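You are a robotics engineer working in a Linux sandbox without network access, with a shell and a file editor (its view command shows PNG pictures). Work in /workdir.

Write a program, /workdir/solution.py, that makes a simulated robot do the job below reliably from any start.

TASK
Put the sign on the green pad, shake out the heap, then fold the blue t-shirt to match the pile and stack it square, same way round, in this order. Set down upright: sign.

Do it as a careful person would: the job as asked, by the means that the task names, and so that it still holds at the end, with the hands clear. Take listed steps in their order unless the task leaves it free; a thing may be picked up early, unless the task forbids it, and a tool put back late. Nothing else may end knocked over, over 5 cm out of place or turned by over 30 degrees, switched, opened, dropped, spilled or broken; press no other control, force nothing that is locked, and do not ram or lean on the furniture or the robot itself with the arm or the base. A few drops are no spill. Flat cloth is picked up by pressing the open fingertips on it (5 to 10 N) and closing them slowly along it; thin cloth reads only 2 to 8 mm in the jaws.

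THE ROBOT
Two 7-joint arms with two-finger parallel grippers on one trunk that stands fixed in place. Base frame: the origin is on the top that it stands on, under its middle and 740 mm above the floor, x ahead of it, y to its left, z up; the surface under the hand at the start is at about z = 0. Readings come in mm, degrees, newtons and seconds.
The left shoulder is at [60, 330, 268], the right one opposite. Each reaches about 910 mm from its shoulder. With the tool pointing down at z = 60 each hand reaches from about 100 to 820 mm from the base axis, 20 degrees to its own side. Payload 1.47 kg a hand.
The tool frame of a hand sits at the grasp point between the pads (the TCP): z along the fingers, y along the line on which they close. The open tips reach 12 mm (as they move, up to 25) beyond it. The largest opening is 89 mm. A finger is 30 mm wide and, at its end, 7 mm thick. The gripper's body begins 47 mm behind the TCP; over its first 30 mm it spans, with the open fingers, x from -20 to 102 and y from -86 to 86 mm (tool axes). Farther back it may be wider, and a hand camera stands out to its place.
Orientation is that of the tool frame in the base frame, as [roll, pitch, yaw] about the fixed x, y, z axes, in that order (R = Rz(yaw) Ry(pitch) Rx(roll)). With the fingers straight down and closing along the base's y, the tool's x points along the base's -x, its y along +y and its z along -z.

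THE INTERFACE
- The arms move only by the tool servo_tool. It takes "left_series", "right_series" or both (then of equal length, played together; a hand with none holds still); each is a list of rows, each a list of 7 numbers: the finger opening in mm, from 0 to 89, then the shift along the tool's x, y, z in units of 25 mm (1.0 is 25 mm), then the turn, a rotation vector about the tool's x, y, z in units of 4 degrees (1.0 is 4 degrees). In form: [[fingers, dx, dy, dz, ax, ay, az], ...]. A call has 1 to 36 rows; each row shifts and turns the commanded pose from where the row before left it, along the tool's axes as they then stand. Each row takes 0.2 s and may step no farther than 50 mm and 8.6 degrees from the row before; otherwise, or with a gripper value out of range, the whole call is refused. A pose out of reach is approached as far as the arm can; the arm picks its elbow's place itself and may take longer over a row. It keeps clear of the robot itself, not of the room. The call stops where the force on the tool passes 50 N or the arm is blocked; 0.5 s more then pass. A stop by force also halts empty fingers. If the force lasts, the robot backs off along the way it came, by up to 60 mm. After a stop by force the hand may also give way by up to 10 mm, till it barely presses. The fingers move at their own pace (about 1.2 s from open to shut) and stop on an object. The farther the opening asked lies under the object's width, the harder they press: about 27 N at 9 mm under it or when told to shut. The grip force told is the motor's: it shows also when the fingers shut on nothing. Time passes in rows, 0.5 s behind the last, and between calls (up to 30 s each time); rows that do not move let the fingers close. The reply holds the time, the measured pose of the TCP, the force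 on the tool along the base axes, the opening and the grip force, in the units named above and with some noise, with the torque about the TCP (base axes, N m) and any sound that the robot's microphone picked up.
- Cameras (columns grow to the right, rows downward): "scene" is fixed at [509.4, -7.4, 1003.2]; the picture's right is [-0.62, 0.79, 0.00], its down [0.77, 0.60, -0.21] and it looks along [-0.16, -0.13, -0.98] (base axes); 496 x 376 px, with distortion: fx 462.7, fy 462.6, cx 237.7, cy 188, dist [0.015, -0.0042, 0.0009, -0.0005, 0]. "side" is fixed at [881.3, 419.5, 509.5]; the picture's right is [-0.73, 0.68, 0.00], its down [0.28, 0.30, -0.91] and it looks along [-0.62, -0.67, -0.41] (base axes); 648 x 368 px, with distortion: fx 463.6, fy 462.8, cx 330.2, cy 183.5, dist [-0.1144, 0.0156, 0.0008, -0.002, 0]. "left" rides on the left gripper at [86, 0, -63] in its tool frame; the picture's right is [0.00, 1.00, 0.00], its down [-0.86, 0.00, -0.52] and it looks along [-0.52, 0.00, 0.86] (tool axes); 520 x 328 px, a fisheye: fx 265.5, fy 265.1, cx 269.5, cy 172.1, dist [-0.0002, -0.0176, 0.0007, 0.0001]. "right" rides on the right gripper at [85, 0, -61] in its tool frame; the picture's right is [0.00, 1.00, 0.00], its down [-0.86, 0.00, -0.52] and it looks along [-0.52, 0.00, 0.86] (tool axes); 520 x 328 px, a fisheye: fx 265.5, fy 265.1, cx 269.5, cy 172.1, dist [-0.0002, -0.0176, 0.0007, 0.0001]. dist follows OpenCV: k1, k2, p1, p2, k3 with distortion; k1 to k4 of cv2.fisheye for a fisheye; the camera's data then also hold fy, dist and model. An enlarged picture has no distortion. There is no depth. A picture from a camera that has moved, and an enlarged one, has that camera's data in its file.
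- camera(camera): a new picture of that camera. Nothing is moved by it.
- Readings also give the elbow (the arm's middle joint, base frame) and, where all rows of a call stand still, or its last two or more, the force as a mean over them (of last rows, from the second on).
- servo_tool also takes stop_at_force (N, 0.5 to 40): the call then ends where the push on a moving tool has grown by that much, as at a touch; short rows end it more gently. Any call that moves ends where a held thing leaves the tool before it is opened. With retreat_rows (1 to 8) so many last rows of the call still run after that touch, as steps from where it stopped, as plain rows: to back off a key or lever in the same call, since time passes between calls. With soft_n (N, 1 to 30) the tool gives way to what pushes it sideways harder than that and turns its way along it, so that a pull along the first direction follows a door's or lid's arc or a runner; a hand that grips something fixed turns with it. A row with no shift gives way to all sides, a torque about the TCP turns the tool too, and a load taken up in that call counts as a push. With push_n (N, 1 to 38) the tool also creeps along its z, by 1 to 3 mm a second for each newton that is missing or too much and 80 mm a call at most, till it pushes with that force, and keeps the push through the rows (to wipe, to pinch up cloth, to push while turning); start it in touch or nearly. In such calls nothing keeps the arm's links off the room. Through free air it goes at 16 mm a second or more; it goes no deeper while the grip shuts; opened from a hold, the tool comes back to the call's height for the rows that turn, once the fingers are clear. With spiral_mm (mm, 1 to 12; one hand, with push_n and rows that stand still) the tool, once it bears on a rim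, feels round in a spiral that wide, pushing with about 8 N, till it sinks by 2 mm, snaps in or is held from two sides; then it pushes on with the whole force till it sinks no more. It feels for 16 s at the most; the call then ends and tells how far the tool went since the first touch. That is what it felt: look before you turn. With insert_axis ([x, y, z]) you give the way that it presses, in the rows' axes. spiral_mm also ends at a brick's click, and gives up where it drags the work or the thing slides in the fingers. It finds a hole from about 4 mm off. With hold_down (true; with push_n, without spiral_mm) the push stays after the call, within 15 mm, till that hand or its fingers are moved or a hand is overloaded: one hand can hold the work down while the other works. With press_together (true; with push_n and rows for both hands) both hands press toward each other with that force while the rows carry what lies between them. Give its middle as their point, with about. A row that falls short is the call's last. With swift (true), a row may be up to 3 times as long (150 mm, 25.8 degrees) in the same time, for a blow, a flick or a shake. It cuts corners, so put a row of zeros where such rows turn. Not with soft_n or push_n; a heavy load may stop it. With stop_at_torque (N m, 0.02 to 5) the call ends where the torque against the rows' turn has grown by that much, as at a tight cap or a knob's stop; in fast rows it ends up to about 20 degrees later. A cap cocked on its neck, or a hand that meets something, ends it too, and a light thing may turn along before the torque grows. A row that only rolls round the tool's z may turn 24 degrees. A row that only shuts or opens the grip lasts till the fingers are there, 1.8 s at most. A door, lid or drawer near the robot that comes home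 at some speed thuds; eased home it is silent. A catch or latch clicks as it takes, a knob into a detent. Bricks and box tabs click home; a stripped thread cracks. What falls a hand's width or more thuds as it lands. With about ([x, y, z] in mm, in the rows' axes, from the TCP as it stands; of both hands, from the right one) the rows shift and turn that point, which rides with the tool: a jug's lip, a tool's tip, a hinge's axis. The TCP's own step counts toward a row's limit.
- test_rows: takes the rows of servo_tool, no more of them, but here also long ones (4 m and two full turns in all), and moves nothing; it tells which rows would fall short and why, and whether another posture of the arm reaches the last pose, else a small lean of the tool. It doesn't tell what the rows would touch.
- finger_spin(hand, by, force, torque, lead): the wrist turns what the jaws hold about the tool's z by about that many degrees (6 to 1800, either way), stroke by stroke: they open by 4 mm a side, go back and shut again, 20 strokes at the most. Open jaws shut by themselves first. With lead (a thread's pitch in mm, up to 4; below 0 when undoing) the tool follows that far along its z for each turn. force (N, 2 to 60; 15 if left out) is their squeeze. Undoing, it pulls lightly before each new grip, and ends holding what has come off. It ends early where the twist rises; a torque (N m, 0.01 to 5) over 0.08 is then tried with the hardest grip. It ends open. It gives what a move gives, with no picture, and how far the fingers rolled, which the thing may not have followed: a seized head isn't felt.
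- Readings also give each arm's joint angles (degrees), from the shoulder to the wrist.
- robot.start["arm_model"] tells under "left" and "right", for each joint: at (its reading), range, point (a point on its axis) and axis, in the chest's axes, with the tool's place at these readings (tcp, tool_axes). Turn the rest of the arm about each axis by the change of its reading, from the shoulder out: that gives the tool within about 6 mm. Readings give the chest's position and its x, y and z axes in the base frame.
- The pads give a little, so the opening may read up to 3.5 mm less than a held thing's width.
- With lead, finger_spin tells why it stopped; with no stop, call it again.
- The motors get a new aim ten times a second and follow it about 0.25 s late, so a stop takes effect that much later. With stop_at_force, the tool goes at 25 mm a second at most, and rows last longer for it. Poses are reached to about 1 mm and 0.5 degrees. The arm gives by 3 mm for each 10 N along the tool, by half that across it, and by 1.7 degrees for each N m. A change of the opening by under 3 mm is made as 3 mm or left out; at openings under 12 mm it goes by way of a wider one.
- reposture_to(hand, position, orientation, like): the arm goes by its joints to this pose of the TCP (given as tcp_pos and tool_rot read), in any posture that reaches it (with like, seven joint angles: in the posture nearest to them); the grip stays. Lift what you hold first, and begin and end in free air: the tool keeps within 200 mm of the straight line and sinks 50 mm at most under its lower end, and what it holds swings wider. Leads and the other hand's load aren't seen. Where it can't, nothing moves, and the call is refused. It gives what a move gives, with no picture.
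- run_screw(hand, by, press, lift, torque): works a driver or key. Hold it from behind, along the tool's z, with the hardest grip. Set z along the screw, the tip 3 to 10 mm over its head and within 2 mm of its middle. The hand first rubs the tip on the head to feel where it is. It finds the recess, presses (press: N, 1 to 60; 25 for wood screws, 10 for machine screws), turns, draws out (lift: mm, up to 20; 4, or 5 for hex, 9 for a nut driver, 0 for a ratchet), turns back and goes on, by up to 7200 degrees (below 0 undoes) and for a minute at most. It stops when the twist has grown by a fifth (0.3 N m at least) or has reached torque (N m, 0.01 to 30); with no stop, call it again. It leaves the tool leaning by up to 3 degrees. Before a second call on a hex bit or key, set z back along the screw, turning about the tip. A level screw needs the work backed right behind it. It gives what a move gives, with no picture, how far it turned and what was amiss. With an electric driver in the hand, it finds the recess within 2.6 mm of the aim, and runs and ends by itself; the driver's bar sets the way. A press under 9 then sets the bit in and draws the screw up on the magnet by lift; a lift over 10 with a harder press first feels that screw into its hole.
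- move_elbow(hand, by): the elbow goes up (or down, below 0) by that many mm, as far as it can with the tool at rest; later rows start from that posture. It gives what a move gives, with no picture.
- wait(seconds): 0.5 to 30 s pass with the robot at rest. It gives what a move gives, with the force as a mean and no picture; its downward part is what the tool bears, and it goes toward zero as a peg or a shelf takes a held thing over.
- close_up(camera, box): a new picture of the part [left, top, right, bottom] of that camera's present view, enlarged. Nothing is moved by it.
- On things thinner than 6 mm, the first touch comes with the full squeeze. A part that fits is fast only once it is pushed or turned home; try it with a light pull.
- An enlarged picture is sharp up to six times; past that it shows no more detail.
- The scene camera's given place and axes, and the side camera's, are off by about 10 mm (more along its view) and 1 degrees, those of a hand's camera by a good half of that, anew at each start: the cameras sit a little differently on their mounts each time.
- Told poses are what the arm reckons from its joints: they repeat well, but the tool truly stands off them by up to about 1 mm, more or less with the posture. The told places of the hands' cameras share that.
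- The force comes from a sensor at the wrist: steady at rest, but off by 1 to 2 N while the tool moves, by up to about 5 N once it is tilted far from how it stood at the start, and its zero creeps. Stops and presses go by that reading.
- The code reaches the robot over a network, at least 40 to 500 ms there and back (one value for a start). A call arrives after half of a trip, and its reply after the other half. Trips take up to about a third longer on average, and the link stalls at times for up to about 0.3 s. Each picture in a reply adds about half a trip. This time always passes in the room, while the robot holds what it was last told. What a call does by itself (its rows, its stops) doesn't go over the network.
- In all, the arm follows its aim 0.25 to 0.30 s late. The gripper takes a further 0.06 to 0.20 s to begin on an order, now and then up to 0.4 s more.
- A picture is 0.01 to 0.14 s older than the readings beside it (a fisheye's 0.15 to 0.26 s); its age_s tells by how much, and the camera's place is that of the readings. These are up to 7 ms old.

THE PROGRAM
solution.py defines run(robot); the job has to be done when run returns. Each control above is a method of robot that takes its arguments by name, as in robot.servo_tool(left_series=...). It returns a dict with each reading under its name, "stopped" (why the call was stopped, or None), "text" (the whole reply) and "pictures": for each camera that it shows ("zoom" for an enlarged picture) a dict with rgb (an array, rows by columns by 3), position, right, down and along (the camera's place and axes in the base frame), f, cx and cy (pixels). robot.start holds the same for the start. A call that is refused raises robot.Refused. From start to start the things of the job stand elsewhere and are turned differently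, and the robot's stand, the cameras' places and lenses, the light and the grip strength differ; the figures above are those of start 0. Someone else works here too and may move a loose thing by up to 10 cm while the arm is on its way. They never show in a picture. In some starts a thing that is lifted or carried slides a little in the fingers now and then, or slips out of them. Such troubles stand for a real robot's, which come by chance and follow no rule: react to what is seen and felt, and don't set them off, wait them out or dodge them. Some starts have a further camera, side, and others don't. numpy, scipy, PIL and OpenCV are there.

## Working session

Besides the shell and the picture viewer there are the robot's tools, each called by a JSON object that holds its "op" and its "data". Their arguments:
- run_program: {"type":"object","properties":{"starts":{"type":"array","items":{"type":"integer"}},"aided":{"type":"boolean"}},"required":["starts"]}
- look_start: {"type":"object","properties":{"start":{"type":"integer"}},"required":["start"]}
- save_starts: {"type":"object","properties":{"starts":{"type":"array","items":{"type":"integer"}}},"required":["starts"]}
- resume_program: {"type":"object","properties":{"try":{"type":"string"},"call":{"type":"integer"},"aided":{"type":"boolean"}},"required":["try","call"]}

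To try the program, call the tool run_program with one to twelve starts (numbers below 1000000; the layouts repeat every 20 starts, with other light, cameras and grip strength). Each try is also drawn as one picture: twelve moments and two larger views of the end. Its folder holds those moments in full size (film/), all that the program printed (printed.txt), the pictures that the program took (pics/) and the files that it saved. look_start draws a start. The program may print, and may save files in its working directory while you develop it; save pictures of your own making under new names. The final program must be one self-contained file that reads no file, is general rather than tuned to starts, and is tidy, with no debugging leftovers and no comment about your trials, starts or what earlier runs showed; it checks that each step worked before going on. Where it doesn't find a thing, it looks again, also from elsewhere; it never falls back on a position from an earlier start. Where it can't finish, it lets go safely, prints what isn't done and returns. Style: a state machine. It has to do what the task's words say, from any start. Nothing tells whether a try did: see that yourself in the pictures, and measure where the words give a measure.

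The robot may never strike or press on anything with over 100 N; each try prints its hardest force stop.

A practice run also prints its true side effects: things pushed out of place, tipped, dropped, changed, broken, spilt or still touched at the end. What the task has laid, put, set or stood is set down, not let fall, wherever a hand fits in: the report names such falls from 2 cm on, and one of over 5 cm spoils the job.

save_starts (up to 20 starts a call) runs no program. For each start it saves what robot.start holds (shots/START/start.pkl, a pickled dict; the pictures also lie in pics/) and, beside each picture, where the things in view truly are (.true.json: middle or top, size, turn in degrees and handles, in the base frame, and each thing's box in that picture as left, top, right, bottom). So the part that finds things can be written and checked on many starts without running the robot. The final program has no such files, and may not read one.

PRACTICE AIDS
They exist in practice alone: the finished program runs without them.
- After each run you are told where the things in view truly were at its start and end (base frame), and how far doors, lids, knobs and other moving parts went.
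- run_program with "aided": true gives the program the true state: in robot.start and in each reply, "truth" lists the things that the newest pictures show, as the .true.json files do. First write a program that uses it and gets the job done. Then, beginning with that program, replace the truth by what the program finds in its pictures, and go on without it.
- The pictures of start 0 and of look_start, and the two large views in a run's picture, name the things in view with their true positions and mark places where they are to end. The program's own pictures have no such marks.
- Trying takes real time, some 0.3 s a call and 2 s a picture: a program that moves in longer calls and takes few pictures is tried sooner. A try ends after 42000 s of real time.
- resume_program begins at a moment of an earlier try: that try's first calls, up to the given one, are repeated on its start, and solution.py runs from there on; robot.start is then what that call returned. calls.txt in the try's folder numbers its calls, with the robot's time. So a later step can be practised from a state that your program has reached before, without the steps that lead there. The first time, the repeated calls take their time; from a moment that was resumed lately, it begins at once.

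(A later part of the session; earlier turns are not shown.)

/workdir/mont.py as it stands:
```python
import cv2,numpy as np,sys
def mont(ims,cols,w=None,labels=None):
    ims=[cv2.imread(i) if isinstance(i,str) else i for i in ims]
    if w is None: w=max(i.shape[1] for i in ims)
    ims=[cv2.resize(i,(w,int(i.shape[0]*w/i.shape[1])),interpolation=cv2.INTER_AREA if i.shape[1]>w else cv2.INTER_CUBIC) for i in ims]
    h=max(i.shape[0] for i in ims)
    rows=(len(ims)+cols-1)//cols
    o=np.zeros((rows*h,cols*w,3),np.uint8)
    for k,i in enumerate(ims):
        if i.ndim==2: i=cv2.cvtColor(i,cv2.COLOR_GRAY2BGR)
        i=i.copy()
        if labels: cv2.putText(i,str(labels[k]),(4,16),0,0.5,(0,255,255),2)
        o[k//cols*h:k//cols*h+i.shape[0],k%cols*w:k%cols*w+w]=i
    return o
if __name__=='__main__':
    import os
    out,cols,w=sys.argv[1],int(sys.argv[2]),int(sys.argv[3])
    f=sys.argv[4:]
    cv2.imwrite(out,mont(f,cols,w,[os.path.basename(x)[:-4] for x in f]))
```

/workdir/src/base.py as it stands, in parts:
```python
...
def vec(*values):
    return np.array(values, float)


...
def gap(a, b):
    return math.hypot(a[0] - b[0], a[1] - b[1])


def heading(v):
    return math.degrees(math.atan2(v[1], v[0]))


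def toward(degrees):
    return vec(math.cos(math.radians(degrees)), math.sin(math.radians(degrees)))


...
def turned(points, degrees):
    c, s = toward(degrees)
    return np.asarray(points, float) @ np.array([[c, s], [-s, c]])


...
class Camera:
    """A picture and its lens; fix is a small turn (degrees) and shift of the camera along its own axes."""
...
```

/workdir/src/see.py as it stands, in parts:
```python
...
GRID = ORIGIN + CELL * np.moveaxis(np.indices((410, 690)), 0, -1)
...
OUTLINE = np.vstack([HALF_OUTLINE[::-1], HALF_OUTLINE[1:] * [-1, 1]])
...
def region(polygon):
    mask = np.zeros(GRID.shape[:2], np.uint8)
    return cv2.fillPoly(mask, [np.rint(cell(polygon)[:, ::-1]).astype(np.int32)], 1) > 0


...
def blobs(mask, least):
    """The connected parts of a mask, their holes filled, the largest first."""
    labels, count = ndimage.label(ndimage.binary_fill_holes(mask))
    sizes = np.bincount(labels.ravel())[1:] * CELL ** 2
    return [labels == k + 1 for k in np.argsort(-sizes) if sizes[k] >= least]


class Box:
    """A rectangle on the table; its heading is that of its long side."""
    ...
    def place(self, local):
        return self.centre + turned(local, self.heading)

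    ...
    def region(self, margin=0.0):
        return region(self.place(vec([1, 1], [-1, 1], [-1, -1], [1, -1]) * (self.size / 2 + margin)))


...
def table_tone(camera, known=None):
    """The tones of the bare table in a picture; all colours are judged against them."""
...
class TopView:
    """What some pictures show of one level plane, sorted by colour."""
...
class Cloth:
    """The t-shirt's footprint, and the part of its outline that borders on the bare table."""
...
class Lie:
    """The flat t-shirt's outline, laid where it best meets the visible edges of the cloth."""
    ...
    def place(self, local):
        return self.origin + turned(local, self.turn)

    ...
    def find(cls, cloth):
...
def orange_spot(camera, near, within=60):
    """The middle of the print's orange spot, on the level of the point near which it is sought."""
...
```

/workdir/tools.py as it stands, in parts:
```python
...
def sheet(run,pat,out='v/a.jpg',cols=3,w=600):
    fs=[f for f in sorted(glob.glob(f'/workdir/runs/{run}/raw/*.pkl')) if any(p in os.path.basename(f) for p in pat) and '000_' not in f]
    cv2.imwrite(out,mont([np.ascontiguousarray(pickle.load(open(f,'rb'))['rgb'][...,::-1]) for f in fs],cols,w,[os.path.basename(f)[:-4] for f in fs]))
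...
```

```bash
cd /workdir; for s in 2 3 7; do echo "------ $s"; sed -n '/== study 1/,$p' runs/009_start$s/log.txt | grep -v look_from | cut -c1-240; done; python3 -c "
from mont import mont
import glob,cv2
ims=[];lab=[]
for s in (0,1,4,2,3,7):
    fs=sorted(glob.glob(f'runs/009_start{s}/seen/*.png'))[1:]
    for f in fs: ims.append(cv2.imread(f)); lab.append(f'{s}:'+f[-7:-4])
cv2.imwrite('v/a.jpg',mont(ims,4,470,lab))"
```

```text
------ 2
== study 1
   #35 truth [[279, 32, 9], [382, 67, 1], [288, -62, 8], [299, 109, 1]] neck [480, 11, 4] top 131.0 open 0.12
   #36 truth [[279, 32, 9], [382, 67, 1], [288, -62, 8], [299, 109, 1]] neck [480, 11, 4] top 131.0 open 0.12
   #36 cloth area 36288 ink 0 lie [933. -50.] turn -85.3 score 259 stray 0 up False hem 0.40 seam 0.00
== take_tip 1
tip [311. -65.] 58 twist 58 turn -138
 #37 take_tip real 194 t=41.5  | r [300, -421, 420, -20, 0, 0] F[0.0, -0.4, 0.0] w70.4
 #38 pinch real 230 t=44.6  | l [311, -66, 4, 58, 0, 0] F[-0.1, 0.1, 0.7] w50.0
 #39 pinch real 459 t=48.5  | l [312, -67, 4, 58, 0, 0] F[0.8, 0.2, 5.9] w5.3
== draw_out 1
 #40 carry real 704 t=54.2  | l [425, 63, 1016, -130, 93, -69] F[1.0, -2.0, -2.0] w4.1 | r [330, -401, 420, -10, 0, 0] F[-0.2, -0.2, 0.0] w70.4
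   #41 truth [[489, 36, 277], [401, 21, 517], [432, 69, 1019], [430, 74, 384]] neck [513, 54, 741] top 1033.0 open 0.07
 #42 carry real 900 t=58.6  | l [421, 451, 366, -80, 0, 0] F[0.1, 0.0, -0.5] w3.6
== take_end 1
   #44 truth [[369, -93, 8], [386, 162, 24], [421, 460, 362], [464, 60, 8]] neck [478, 407, 49] top 384.0 open 0.23
   #44 cloth area 97824 ink 0 lie [ 533. -162.] turn 177.1 score 200 stray 10672 up False hem 0.00 seam 0.00
end [371. -68.] 84
 #45 pinch real 1109 t=63.6  | r [370, -69, 4, -6, 0, 0] F[0.1, -0.6, 0.3] w50.3
 #46 pinch real 1401 t=71.7  | r [372, -69, 4, -6, 0, 0] F[-0.2, 0.1, 5.9] w3.6
== spread 1
 #47 carry real 1528 t=75.2  | l [453, 431, 675, -80, 35, 9] F[-1.0, -1.4, 0.7] w3.6 | r [448, -206, 677, -6, 34, 10] F[0.0, 0.0, -0.7] w3.6
 #48 carry real 1670 t=79.4 stopped in row 18 (right hand): the force on the tool changed by as mu | l [454, 501, 676, -80, 35, 9] F[-1.2, -3.8, 0.6] w3.6 | r [449, -276, 677, -6, 34, 10] F[0.1, 2.5, -0.3] w3.6
span 777
 #49 carry real 1785 t=82.5  | l [450, 496, 681, -80, 35, 15] F[-1.2, -3.4, 0.7] w3.6 | r [450, -276, 681, -6, 36, 5] F[0.1, 1.8, -0.7] w3.6
   #50 truth [[451, -277, 680], [485, 32, 391], [451, 506, 680], [438, -4, 241]] neck [458, 343, 388] top 708.0 open 0.13
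 #51 carry real 1932 t=86.9  | l [629, 492, 25, -80, 0, 0] F[0.2, -1.2, 0.6] w3.6 | r [632, -272, 26, -6, 0, 0] F[-0.1, 0.9, 0.1] w3.6
 #52 let_go real 1994 t=89.2  | l [629, 492, 114, -80, 0, 0] F[-0.2, 0.3, -0.5] w35.5
== take_shoulder 1
   #54 truth [[632, -273, 25], [445, 29, 2], [644, 486, 20], [287, -7, 1]] neck [439, 334, 2] top 48.0 open 0.52
   #54 cloth area 150584 ink 8120 lie [424. 341.] turn 41.5 score 550 stray 5176 up True hem 0.00 seam 1.00
 #55 pinch real 2158 t=95.2  | l [346, 142, 5, -48, 0, 0] F[0.2, 0.2, 0.4] w49.6
 #56 pinch real 2273 t=99.1  | l [347, 141, 2, -48, 0, 0] F[1.3, 0.8, 4.8] w3.6
== lay_flat 1
 #57 carry real 2350 t=101.8  | l [492, 318, 643, -90, 30, -1] F[-0.6, -0.7, 0.8] w3.6 | r [468, -177, 715, -48, 43, 16] F[0.0, -0.3, 0.0] w3.6
 #58 carry real 2473 t=104.7  | l [494, 362, 637, -90, 30, -1] F[-0.6, -2.4, 0.6] w3.6 | r [467, -221, 722, -47, 43, 16] F[0.4, 0.9, -0.2] w3.6
span 591
 #59 carry real 2608 t=107.8  | l [494, 361, 637, -90, 30, 2] F[-0.7, -1.7, 0.6] w3.6 | r [467, -219, 721, -47, 45, 12] F[0.3, 0.3, -0.9] w3.6
   #60 truth [[467, -219, 719], [466, -255, 292], [512, 237, 110], [480, 281, 517]] neck [509, 405, 450] top 741.0 open 0.09
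 #61 carry real 2914 t=116.0  | l [242, 372, 18, -90, 0, 0] F[0.4, -1.0, 0.2] w3.6 | r [218, -217, 21, -47, 0, 0] F[0.2, 0.8, 0.3] w3.6
 #62 let_go real 2966 t=118.2  | l [243, 372, 108, -90, 0, 0] F[0.0, 0.0, 0.2] w35.5 | r [218, -217, 110, -47, 0, 0] F[0.0, 0.1, 0.0] w35.5
== study 2
   #64 truth [[207, -221, 6], [632, -226, 14], [694, 274, -99], [343, 296, 1]] neck [426, 429, 2] top 26.0 open 0.87
   #65 truth [[207, -221, 6], [632, -226, 14], [694, 274, -99], [343, 296, 1]] neck [426, 429, 2] top 26.0 open 0.87
   #65 cloth area 297432 ink 12264 lie [420. 415.] turn -0.3 score 539 stray 11060 up True hem 1.00 seam 0.00
== take_tip 2
tip [ 203. -219.] 54 twist 54 turn -134
 #66 take_tip real 2982 t=122.9  | r [301, -419, 421, -20, 1, 0] F[-0.7, -0.1, 0.2] w35.5
 #67 pinch real 3004 t=126.1  | l [200, -215, 3, 53, 0, 0] F[0.3, 0.0, 0.9] w49.6
TIMEOUT
------ 3
== study 1
   #35 truth [[279, 32, 9], [382, 67, 1], [288, -62, 8], [299, 109, 1]] neck [480, 11, 4] top 131.0 open 0.12
   #36 truth [[279, 32, 9], [382, 67, 1], [288, -62, 8], [299, 109, 1]] neck [480, 11, 4] top 131.0 open 0.12
   #36 cloth area 35812 ink 0 lie [ 561. -491.] turn -174.5 score 253 stray 0 up False hem 0.28 seam 0.00
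== take_tip 1
tip [310. -66.] 53 twist -37 turn 53
 #37 take_tip real 203 t=49.3  | r [302, -421, 421, -20, 0, 0] F[-0.2, -0.1, 0.1] w69.9
 #38 pinch real 235 t=52.3  | l [308, -65, 6, -38, 0, 0] F[-0.5, -0.4, 1.8] w49.9
 #39 pinch real 671 t=59.8  | l [310, -65, 6, -37, 0, 0] F[1.2, 1.3, 6.0] w4.7
== draw_out 1
 #40 carry real 929 t=66.1  | l [421, 55, 1017, -35, 92, -70] F[1.1, -1.2, 0.2] w4.4 | r [331, -401, 421, -10, 0, 0] F[0.2, -0.1, 0.0] w70.5
   #41 truth [[391, 106, 280], [486, 43, 509], [426, 49, 1000], [499, 55, 388]] neck [377, -20, 724] top 1041.0 open 0.06
 #42 carry real 1123 t=70.7  | l [421, 447, 370, 16, 0, 0] F[0.1, -0.1, -0.5] w3.9
== take_end 1
   #44 truth [[441, 6, 2], [477, 147, 37], [406, 442, 370], [526, 50, 18]] neck [381, 354, 59] top 388.0 open 0.21
   #44 cloth area 85908 ink 0 lie [256. 646.] turn 7.0 score 294 stray 640 up False hem 0.02 seam 0.00
end [450.  11.] 107
 #45 pinch real 1314 t=75.9  | r [449, 11, 7, 17, 0, 0] F[-0.2, 0.0, 4.1] w50.4
 #46 pinch real 1442 t=79.5  | r [450, 11, 9, 17, 0, 0] F[-0.1, -0.7, 7.1] w6.8
== spread 1
 #47 carry real 1581 t=82.8  | l [451, 389, 679, 16, 35, 6] F[-0.4, -0.8, -1.0] w3.9 | r [452, -172, 676, 17, 33, 13] F[0.1, 0.7, -0.6] w6.8
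 #48 carry real 1773 t=87.5 stopped in row 19 (right hand): the force on the tool changed by as mu | l [451, 470, 680, 15, 35, 6] F[-0.4, -3.1, -0.9] w3.6 | r [452, -253, 676, 17, 33, 13] F[0.1, 3.1, -0.7] w6.8
span 724
 #49 carry real 1897 t=90.8  | l [450, 469, 680, 16, 34, 12] F[-0.4, -2.9, -0.7] w3.6 | r [451, -250, 680, 17, 35, 7] F[0.0, 3.0, -0.6] w6.8
   #50 truth [[445, -255, 665], [485, -58, 651], [438, 466, 671], [522, -72, 513]] neck [429, 160, 591] top 703.0 open 0.17
 #51 carry real 2062 t=96.0  | l [629, 468, 26, 16, 0, 0] F[-0.1, -1.5, 0.0] w3.1 | r [628, -246, 27, 17, 0, 0] F[0.3, 1.4, 0.2] w6.5
 #52 let_go real 2165 t=99.2  | l [629, 469, 115, 16, 0, 0] F[0.1, -0.1, -0.2] w35.1
== take_shoulder 1
   #54 truth [[614, -253, 18], [683, -60, 30], [619, 463, 11], [611, -81, 1]] neck [590, 147, 13] top 56.0 open 0.24
   #54 cloth area 42152 ink 0 lie [ 828. -168.] turn -179.6 score 254 stray 3760 up False hem 0.08 seam 0.00
 #55 let_go real 2327 t=104.6  | r [627, -247, 117, 17, 0, 0] F[-0.1, -0.1, -0.5] w35.6
== study 2
   #57 truth [[621, -262, 2], [683, -59, 29], [619, 463, 11], [611, -81, 1]] neck [590, 147, 13] top 55.0 open 0.24
   #58 truth [[621, -262, 2], [683, -59, 29], [619, 463, 11], [611, -81, 1]] neck [590, 147, 13] top 55.0 open 0.24
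   #58 cloth area 62084 ink 0 lie [985. 340.] turn -51.6 score 252 stray 1484 up False hem 0.38 seam 0.00
== take_tip 2
tip [619. 459.] -63 twist 27 turn -11
 #59 take_tip real 2344 t=109.4  | r [298, -421, 420, -20, 0, 0] F[-0.4, -0.6, 0.4] w35.6
 #60 pinch real 2362 t=112.4  | l [620, 464, 5, 27, 0, 0] F[0.2, -0.1, 0.2] w50.4
 #61 pinch real 2775 t=120.1  | l [622, 462, 3, 27, 0, 0] F[-0.1, -1.6, 5.8] w4.7
== draw_out 2
 #62 carry real 2945 t=125.7  | l [423, 55, 1015, -34, 93, -69] F[1.3, -1.1, 0.1] w4.4 | r [329, -402, 421, -10, 0, 0] F[0.1, 0.0, 0.0] w35.6
   #63 truth [[489, 85, 238], [511, 108, 483], [408, 67, 1018], [484, 144, 358]] neck [461, 1, 684] top 1034.0 open 0.07
 #64 carry real 3069 t=130.3  | l [419, 448, 367, 16, 0, 0] F[0.2, -0.3, -0.4] w4.4
== take_end 2
TIMEOUT
------ 7
== study 1
   #35 truth [[279, 32, 9], [382, 67, 1], [288, -62, 8], [299, 109, 1]] neck [480, 11, 4] top 131.0 open 0.12
   #36 truth [[279, 32, 9], [382, 67, 1], [288, -62, 8], [299, 109, 1]] neck [480, 11, 4] top 131.0 open 0.12
   #36 cloth area 36164 ink 0 lie [933. -50.] turn -85.5 score 257 stray 0 up False hem 0.40 seam 0.00
== take_tip 1
tip [310. -64.] 51 twist 51 turn -131
 #37 take_tip real 189 t=43.9  | r [298, -420, 419, -20, 0, 0] F[0.1, 0.2, 0.0] w70.0
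 #38 pinch real 223 t=47.1  | l [310, -64, 5, 51, 0, 0] F[-0.3, -0.1, 0.7] w39.6
 #39 pinch real 444 t=50.6  | l [310, -66, 4, 51, 1, 0] F[-0.1, -0.2, 5.7] w4.3
== draw_out 1
 #40 carry real 730 t=57.1  | l [428, 58, 1016, -130, 93, -69] F[1.5, 0.0, -5.5] w3.6 | r [327, -400, 419, -10, 0, 0] F[-0.1, -0.1, 0.2] w70.0
   #41 truth [[362, 50, 255], [458, 42, 486], [435, 66, 1018], [448, -4, 384]] neck [370, -5, 736] top 1030.0 open 0.07
 #42 carry real 927 t=61.6  | l [422, 450, 371, -81, 0, 0] F[0.0, 0.0, -0.5] w3.2
== take_end 1
   #44 truth [[390, -94, 13], [372, 183, 17], [421, 462, 366], [428, 61, 1]] neck [426, 414, 19] top 387.0 open 0.21
   #44 cloth area 85756 ink 0 lie [290. 594.] turn -9.1 score 293 stray 3172 up False hem 0.00 seam 0.00
end [385. -71.] 98
 #45 pinch real 1116 t=66.5  | r [384, -72, 4, 8, 0, 0] F[-0.2, 0.3, 0.6] w40.0
 #46 pinch real 1360 t=73.7  | r [386, -69, 3, 8, 0, 0] F[-1.1, 0.7, 6.2] w3.6
== spread 1
 #47 carry real 1461 t=77.0  | l [451, 430, 680, -81, 35, 9] F[0.3, 0.0, -0.3] w3.2 | r [452, -207, 677, 8, 34, 10] F[0.1, 0.7, -0.7] w3.2
 #48 carry real 1609 t=81.7 stopped in row 19 (right hand): the force on the tool changed by as mu | l [450, 509, 681, -81, 35, 9] F[0.5, -2.3, -0.6] w3.2 | r [451, -289, 677, 8, 34, 11] F[0.1, 2.9, -0.6] w3.6
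span 798
 #49 carry real 1709 t=84.8  | l [450, 507, 680, -80, 34, 16] F[0.2, -2.3, 0.0] w3.2 | r [450, -286, 680, 8, 36, 4] F[0.0, 2.8, -0.9] w3.6
   #50 truth [[454, -286, 677], [484, 38, 398], [451, 519, 679], [435, -12, 236]] neck [445, 337, 368] top 703.0 open 0.13
 #51 carry real 1847 t=89.0  | l [625, 506, 24, -80, 0, 0] F[0.6, -0.9, 0.3] w3.2 | r [630, -281, 27, 8, 0, 0] F[0.1, 1.5, 0.2] w3.2
 #52 let_go real 1918 t=91.3  | l [625, 505, 114, -80, 0, 0] F[0.1, 0.0, -0.3] w36.0
== take_shoulder 1
   #54 truth [[631, -284, 21], [448, 36, 2], [669, 439, -106], [265, -9, 3]] neck [418, 330, 2] top 37.0 open 0.56
   #54 cloth area 155840 ink 9348 lie [402. 338.] turn 43.2 score 600 stray 3192 up True hem 0.00 seam 0.76
 #55 pinch real 2083 t=97.5  | l [336, 167, 4, -46, 0, 0] F[0.0, 0.1, -0.1] w40.0
 #56 pinch real 2171 t=100.5  | l [337, 167, 2, -46, 0, 0] F[0.8, 0.6, 4.4] w4.1
== lay_flat 1
 #57 carry real 2233 t=103.0  | l [503, 336, 678, -90, 38, 1] F[0.5, 0.1, -0.9] w3.6 | r [456, -196, 679, -36, 34, 11] F[0.1, 0.7, -0.9] w2.8
 #58 carry real 2300 t=105.8  | l [508, 379, 678, -90, 38, 1] F[0.1, -2.4, -1.1] w3.6 | r [452, -240, 680, -36, 34, 12] F[0.1, 2.9, -0.7] w3.2
span 625
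 #59 carry real 2374 t=108.9  | l [507, 378, 678, -90, 40, 4] F[0.3, -2.1, -0.9] w3.6 | r [452, -238, 680, -36, 35, 8] F[0.0, 2.5, -0.9] w3.2
   #60 truth [[461, -242, 671], [457, -179, 248], [531, 321, 157], [485, 280, 527]] neck [521, 440, 521] top 695.0 open 0.12
 #61 carry real 2647 t=114.6  | l [269, 409, 18, -90, 0, 0] F[0.4, -1.9, -0.1] w3.6 | r [214, -206, 21, -35, 0, 0] F[0.3, 2.4, -0.1] w3.2
 #62 let_go real 2734 t=116.9  | l [269, 410, 109, -90, 0, 0] F[0.3, 0.0, -0.3] w35.6 | r [214, -207, 111, -35, 0, 0] F[0.1, 0.2, -0.2] w36.0
== study 2
   #64 truth [[215, -217, 2], [644, -196, 7], [688, 301, -108], [388, 290, 1]] neck [427, 453, 2] top 22.0 open 0.84
   #65 truth [[215, -217, 2], [644, -196, 7], [688, 301, -108], [388, 290, 1]] neck [427, 453, 2] top 22.0 open 0.84
   #65 cloth area 281472 ink 10988 lie [424. 443.] turn 1.2 score 507 stray 6720 up True hem 1.00 seam 0.00
== take_tip 2
tip [ 219. -204.] 48 twist 48 turn -128
 #66 take_tip real 2774 t=122.5  | r [299, -419, 421, -20, 0, 0] F[-0.2, 0.5, 0.1] w36.0
 #67 pinch real 2795 t=125.7  | l [217, -203, 2, 47, 0, 0] F[-0.1, 0.2, 0.6] w39.6
 #68 pinch real 2923 t=129.2  | l [218, -204, 2, 47, 0, 0] F[1.0, -0.2, 6.1] w3.6
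== draw_out 2
 #69 carry real 3082 t=134.9  | l [422, 56, 1018, -130, 92, -69] F[1.4, 0.0, -5.7] w3.6 | r [329, -399, 421, -10, 0, 0] F[-0.3, 0.2, 0.3] w36.0
TIMEOUT
```

View /workdir/v/a.jpg

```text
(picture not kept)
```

```bash
cd /workdir; sed -n '1,/== study 1/p' runs/009_start2/log.txt | grep -v "truth" | cut -c1-200 | tail -22; python3 - <<'E'
from tools import *
L=pickle.load(open('runs/009_start2/rec.pkl','rb'))
for i,(n,kw,r,t) in enumerate(L):
    for x in r.get('truth') or []:
        if x['name'] in('shirt board','green pad') and n=='camera': print(i,x['name'],x.get('centre',x.get('top')),x.get('yaw'),end=' | ')
print()
sheet('009_start2',['021_','023_','025_','033_','036_','041_'],cols=3,w=520)
E
```

```text
 #13 look_from real 50 t=12.4  | l [472, -83, 280, -60, 34, -51] F[1.5, -1.1, -0.9] w88.7 | r [403, -462, 300, -55, -7, -28] F[-0.1, -0.1, 0.5] w88.7
 #16 look_from real 60 t=14.9  | l [453, -3, 310, -115, -41, -65] F[3.4, -0.1, -2.7] w88.7 | r [433, -402, 370, -100, 33, -18] F[-0.1, -0.6, 0.1] w88.7
calib 11 [437.42, -424.08, 36.8, -0.55, 0.37, -0.49, -1.91, -3.53, 6.19, -0.16, -0.12, -0.43, -0.9, -3.5, 2.55] 0.21596967356776986 0.12260150621857861
 #19 look_from real 72 t=17.8  | l [380, 215, 520, -20, 23, -8] F[0.1, -0.6, 0.5] w88.7 | r [372, -413, 430, -15, 23, -6] F[0.2, -0.5, -0.1] w88.7
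pad [ 587. -347.] [126.  46.] -90.0 pile [ 380. -425.] [364. 286.] 0.0
far edge 660.0
== fetch_sign 1
 #22 look_from real 85 t=20.5  | r [479, -192, 520, 18, 23, 8] F[0.0, -0.6, -0.3] w88.7
sign [(array([ 587., -161.]), array([78., 24.]), 78.1)]
 #24 hover real 95 t=23.0  | r [587, -161, 160, 78, 0, 0] F[0.1, 0.1, 0.1] w70.0
sign [(array([ 586., -162.]), array([78., 26.]), 78.2)]
 #26 fetch_sign real 106 t=24.9  | r [586, -162, 51, 78, 0, 0] F[0.1, -0.1, 0.2] w70.0
 #27 fetch_sign real 113 t=27.0  | r [587, -162, 15, 78, 0, 0] F[0.1, -0.3, 0.2] w70.0
 #28 fetch_sign real 118 t=28.7  | r [586, -162, 15, 78, 0, 0] F[-0.1, 0.0, 0.4] w26.0
== place_sign 1
 #29 place_sign real 146 t=31.7  | r [594, -346, 31, 90, 0, 0] F[1.2, 1.7, -0.5] w26.0
 #30 place_sign real 157 t=32.9 stopped in row 3 (right hand): the force on the tool changed by as muc | r [593, -346, 30, 90, 0, 0] F[0.7, 1.1, 0.3] w26.0
 #31 leave_sign real 164 t=34.9  | r [593, -347, 75, 90, 0, 0] F[-0.2, 0.1, 0.2] w35.2
== check_sign 1
 #32 hover real 170 t=36.4  | r [593, -347, 160, 90, 0, 0] F[0.0, -0.4, 0.1] w70.4
sign [(array([ 592., -335.]), array([74., 24.]), -90.0)]
== study 1
2 green pad [585.0, -348.0, 6.0] 90.0 | 3 green pad [585.0, -348.0, 6.0] 90.0 | 5 green pad [585.0, -348.0, 6.0] 90.0 | 6 green pad [585.0, -348.0, 6.0] 90.0 | 8 green pad [585.0, -348.0, 6.0] 90.0 | 9 green pad [585.0, -348.0, 6.0] 90.0 | 11 green pad [585.0, -348.0, 6.0] 90.0 | 11 shirt board [410.0, -420.0, 3.0] 90.0 | 12 green pad [585.0, -348.0, 6.0] 90.0 | 12 shirt board [410.0, -420.0, 3.0] 90.0 | 14 green pad [585.0, -348.0, 6.0] 90.0 | 14 shirt board [410.0, -420.0, 3.0] 90.0 | 15 green pad [585.0, -348.0, 6.0] 90.0 | 15 shirt board [410.0, -420.0, 3.0] 90.0 | 17 green pad [585.0, -348.0, 6.0] 90.0 | 17 shirt board [410.0, -420.0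, 3.0] 90.0 | 18 green pad [585.0, -348.0, 6.0] 90.0 | 18 shirt board [410.0, -420.0, 3.0] 90.0 | 20 green pad [585.0, -348.0, 6.0] 90.0 | 21 green pad [585.0, -348.0, 6.0] 90.0 | 23 green pad [585.0, -348.0, 6.0] 90.0 | 25 green pad [585.0, -348.0, 6.0] 90.0 | 25 shirt board [410.0, -420.0, 3.0] 90.0 | 33 green pad [565.0, -447.0, 6.0] 76.0 | 33 shirt board [377.0, -475.0, 3.0] 76.0 | 35 green pad [565.0, -447.0, 6.0] 76.0 | 36 green pad [565.0, -447.0, 6.0] 76.0 | 41 green pad [565.0, -447.0, 6.0] 76.0 | 44 green pad [565.0, -447.0, 6.0] 76.0 | 50 green pad [565.0, -447.0, 6.0] 76.0 | 54 green pad [565.0, -447.0, 6.0] 76.0 | 54 shirt board [377.0, -475.0, 3.0] 76.0 | 60 green pad [565.0, -447.0, 6.0] 76.0 | 64 green pad [565.0, -447.0, 6.0] 76.0 | 65 green pad [565.0, -447.0, 6.0] 76.0 | 
```

View /workdir/v/a.jpg

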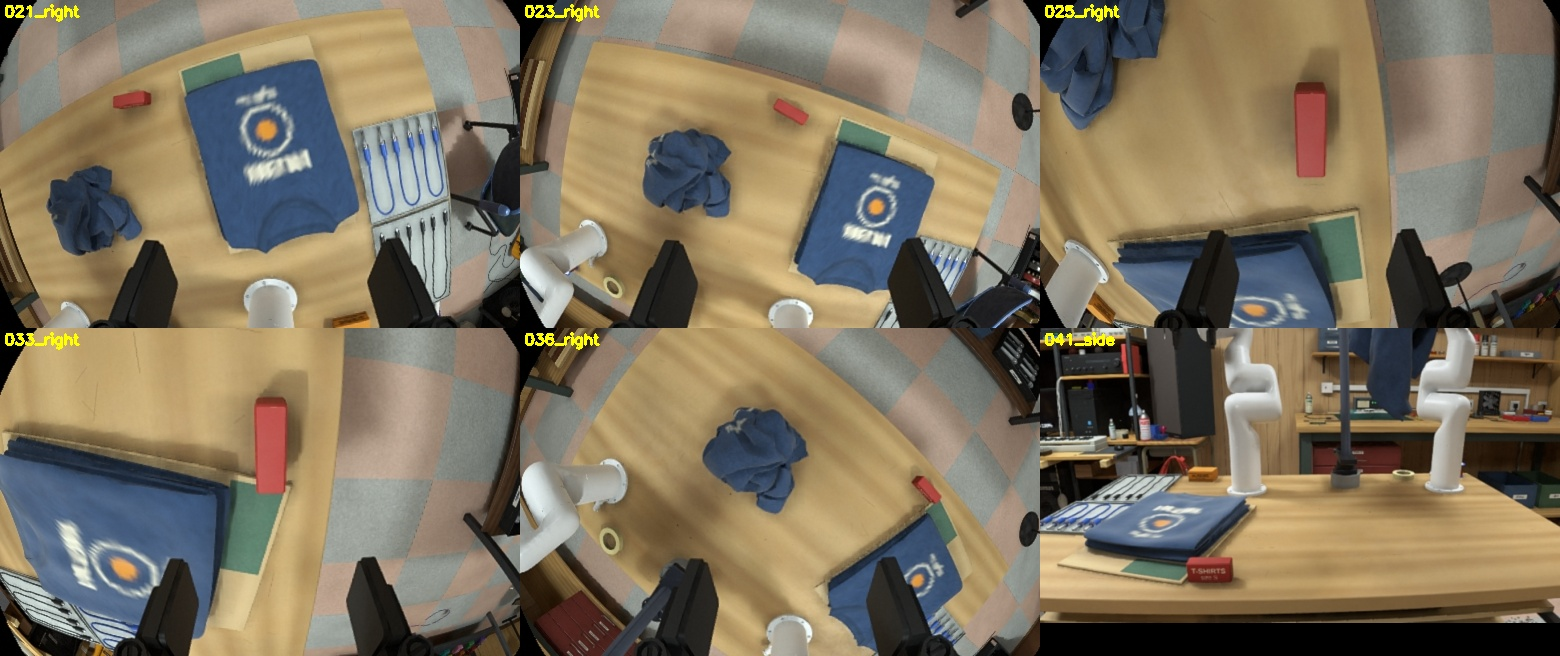

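```bash
cd /workdir
cat >> tools.py <<'E'
def fixes(run):
    return pickle.load(open(sorted(glob.glob(f'/workdir/runs/{run}/states/*'))[-1],'rb'))
def cams(run,*idx):
    s=fixes(run); out=[]
    for i in idx:
        f=glob.glob(f'/workdir/runs/{run}/raw/{i:03d}_*.pkl')[0]; h=f[:-4].split('_')[-1]
        c=Camera(pickle.load(open(f,'rb')),s['fix'].get(h,np.zeros(6))); c.table=table_tone(c,s['table'].get(h)); out.append(c)
    return out
def cloth_of(run,*idx,z=4):
    s=fixes(run)['job']; cs=cams(run,*idx); view=TopView(cs,z); on=GRID[...,0]<s['far_edge']; view.bare&=on
    m=blobs(view.blue&on&~Box(*s['pile'][1:]).region(25),5000)[0]
    return cs,view,Cloth(view,m)
E
python3 - <<'E'
from tools import *
im=np.full((1500,1500,3),255,np.uint8); P=lambda p:(int(750+p[0]*2),int(60-p[1]*2))
for g in range(-350,351,50): cv2.line(im,P((g,30)),P((g,-720)),(220,220,220)); cv2.putText(im,str(g),P((g,15)),0,.4,(0,0,0))
for g in range(0,-701,-50): cv2.line(im,P((-370,g)),P((370,g)),(220,220,220)); cv2.putText(im,str(g),P((-372,g)),0,.4,(0,0,0))
cols=[(255,0,0),(0,150,0),(0,0,255),(200,0,200)]
def corner(c,near,d):
    p=c.outline[np.linalg.norm(c.outline-near,axis=1)<35]
    q=GRID[c.mask&(np.linalg.norm(GRID-near,axis=-1)<35)]; k=np.argsort(-(q@d))[:4]; return q[k].mean(0)
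for s,col,guess,g2 in zip((1,4,2,7),cols,[(420,215),(425,225),(426,220),(427,240)],[(543,250),(560,255),(555,215),(555,245)]):
    cs,view,c=cloth_of(f'009_start{s}',64,65)
    sp=[orange_spot(k,vec(*guess,4),70) for k in cs]; spot=sp[0][:2]
    hem=c.points[(c.normals[:,1]<-.95)&(c.points[:,0]>280)&(c.points[:,0]<600)&(c.points[:,1]<-100)]
    a=np.polyfit(hem[:,0],hem[:,1],1); t=math.degrees(math.atan(a[0]))
    up=toward(t+90); n=[corner(c,spot+turned(vec(k*78,232),t),up) for k in(-1,1)]
    t2=heading(n[1]-n[0]); o=(n[0]+n[1])/2
    print(s,'spot',np.round(sp,1).tolist(),'hem turn',round(t,1),'neck turn',round(t2,1),'neck w',round(gap(*n)),'spot local',turned(spot-o,-t).round(),'hem',turned(hem-o,-t)[:,1].mean().round())
    for p in turned(c.points-o,-t): cv2.circle(im,P(p),2,col,-1)
    cs,view,c=cloth_of(f'009_start{s}',54)
    l=Lie.find(c); n=[corner(c,l.place((k*75,0)),toward(l.turn+90)) for k in(-1,1)]; t=heading(n[1]-n[0]); o=(n[0]+n[1])/2
    sp=orange_spot(cs[0],np.append(o+turned(vec(0,-235),t),6),50)
    print('   diag neck w',round(gap(*n)),None if sp is None else turned(sp[:2]-o,-t).round())
    for p in turned(c.points-o,-t): cv2.circle(im,P(p),3,col,1)
cv2.polylines(im,[np.array([P(p) for p in OUTLINE])],True,(0,0,0))
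cv2.imwrite('v/a.jpg',im)
E
```

```text
1 spot [[415.0, 206.5, 4.0], [415.1, 206.3, 4.0]] hem turn -1.8 neck turn -0.2 neck w 151 spot local [   4. -233.] hem -673.0
   diag neck w 148 [ -17. -218.]
4 spot [[424.2, 220.4, 4.0], [426.9, 222.6, 4.0]] hem turn -5.6 neck turn 1.3 neck w 150 spot local [  24. -229.] hem -648.0
   diag neck w 144 [  -1. -235.]
2 spot [[413.8, 199.5, 4.0], [413.4, 201.2, 4.0]] hem turn -0.0 neck turn -1.7 neck w 150 spot local [ -13. -243.] hem -673.0
   diag neck w 146 [ -20. -221.]
7 spot [[414.8, 222.7, 4.0], [414.6, 224.0, 4.0]] hem turn 2.4 neck turn -0.6 neck w 151 spot local [ -21. -241.] hem -667.0
   diag neck w 144 [ -10. -236.]
```

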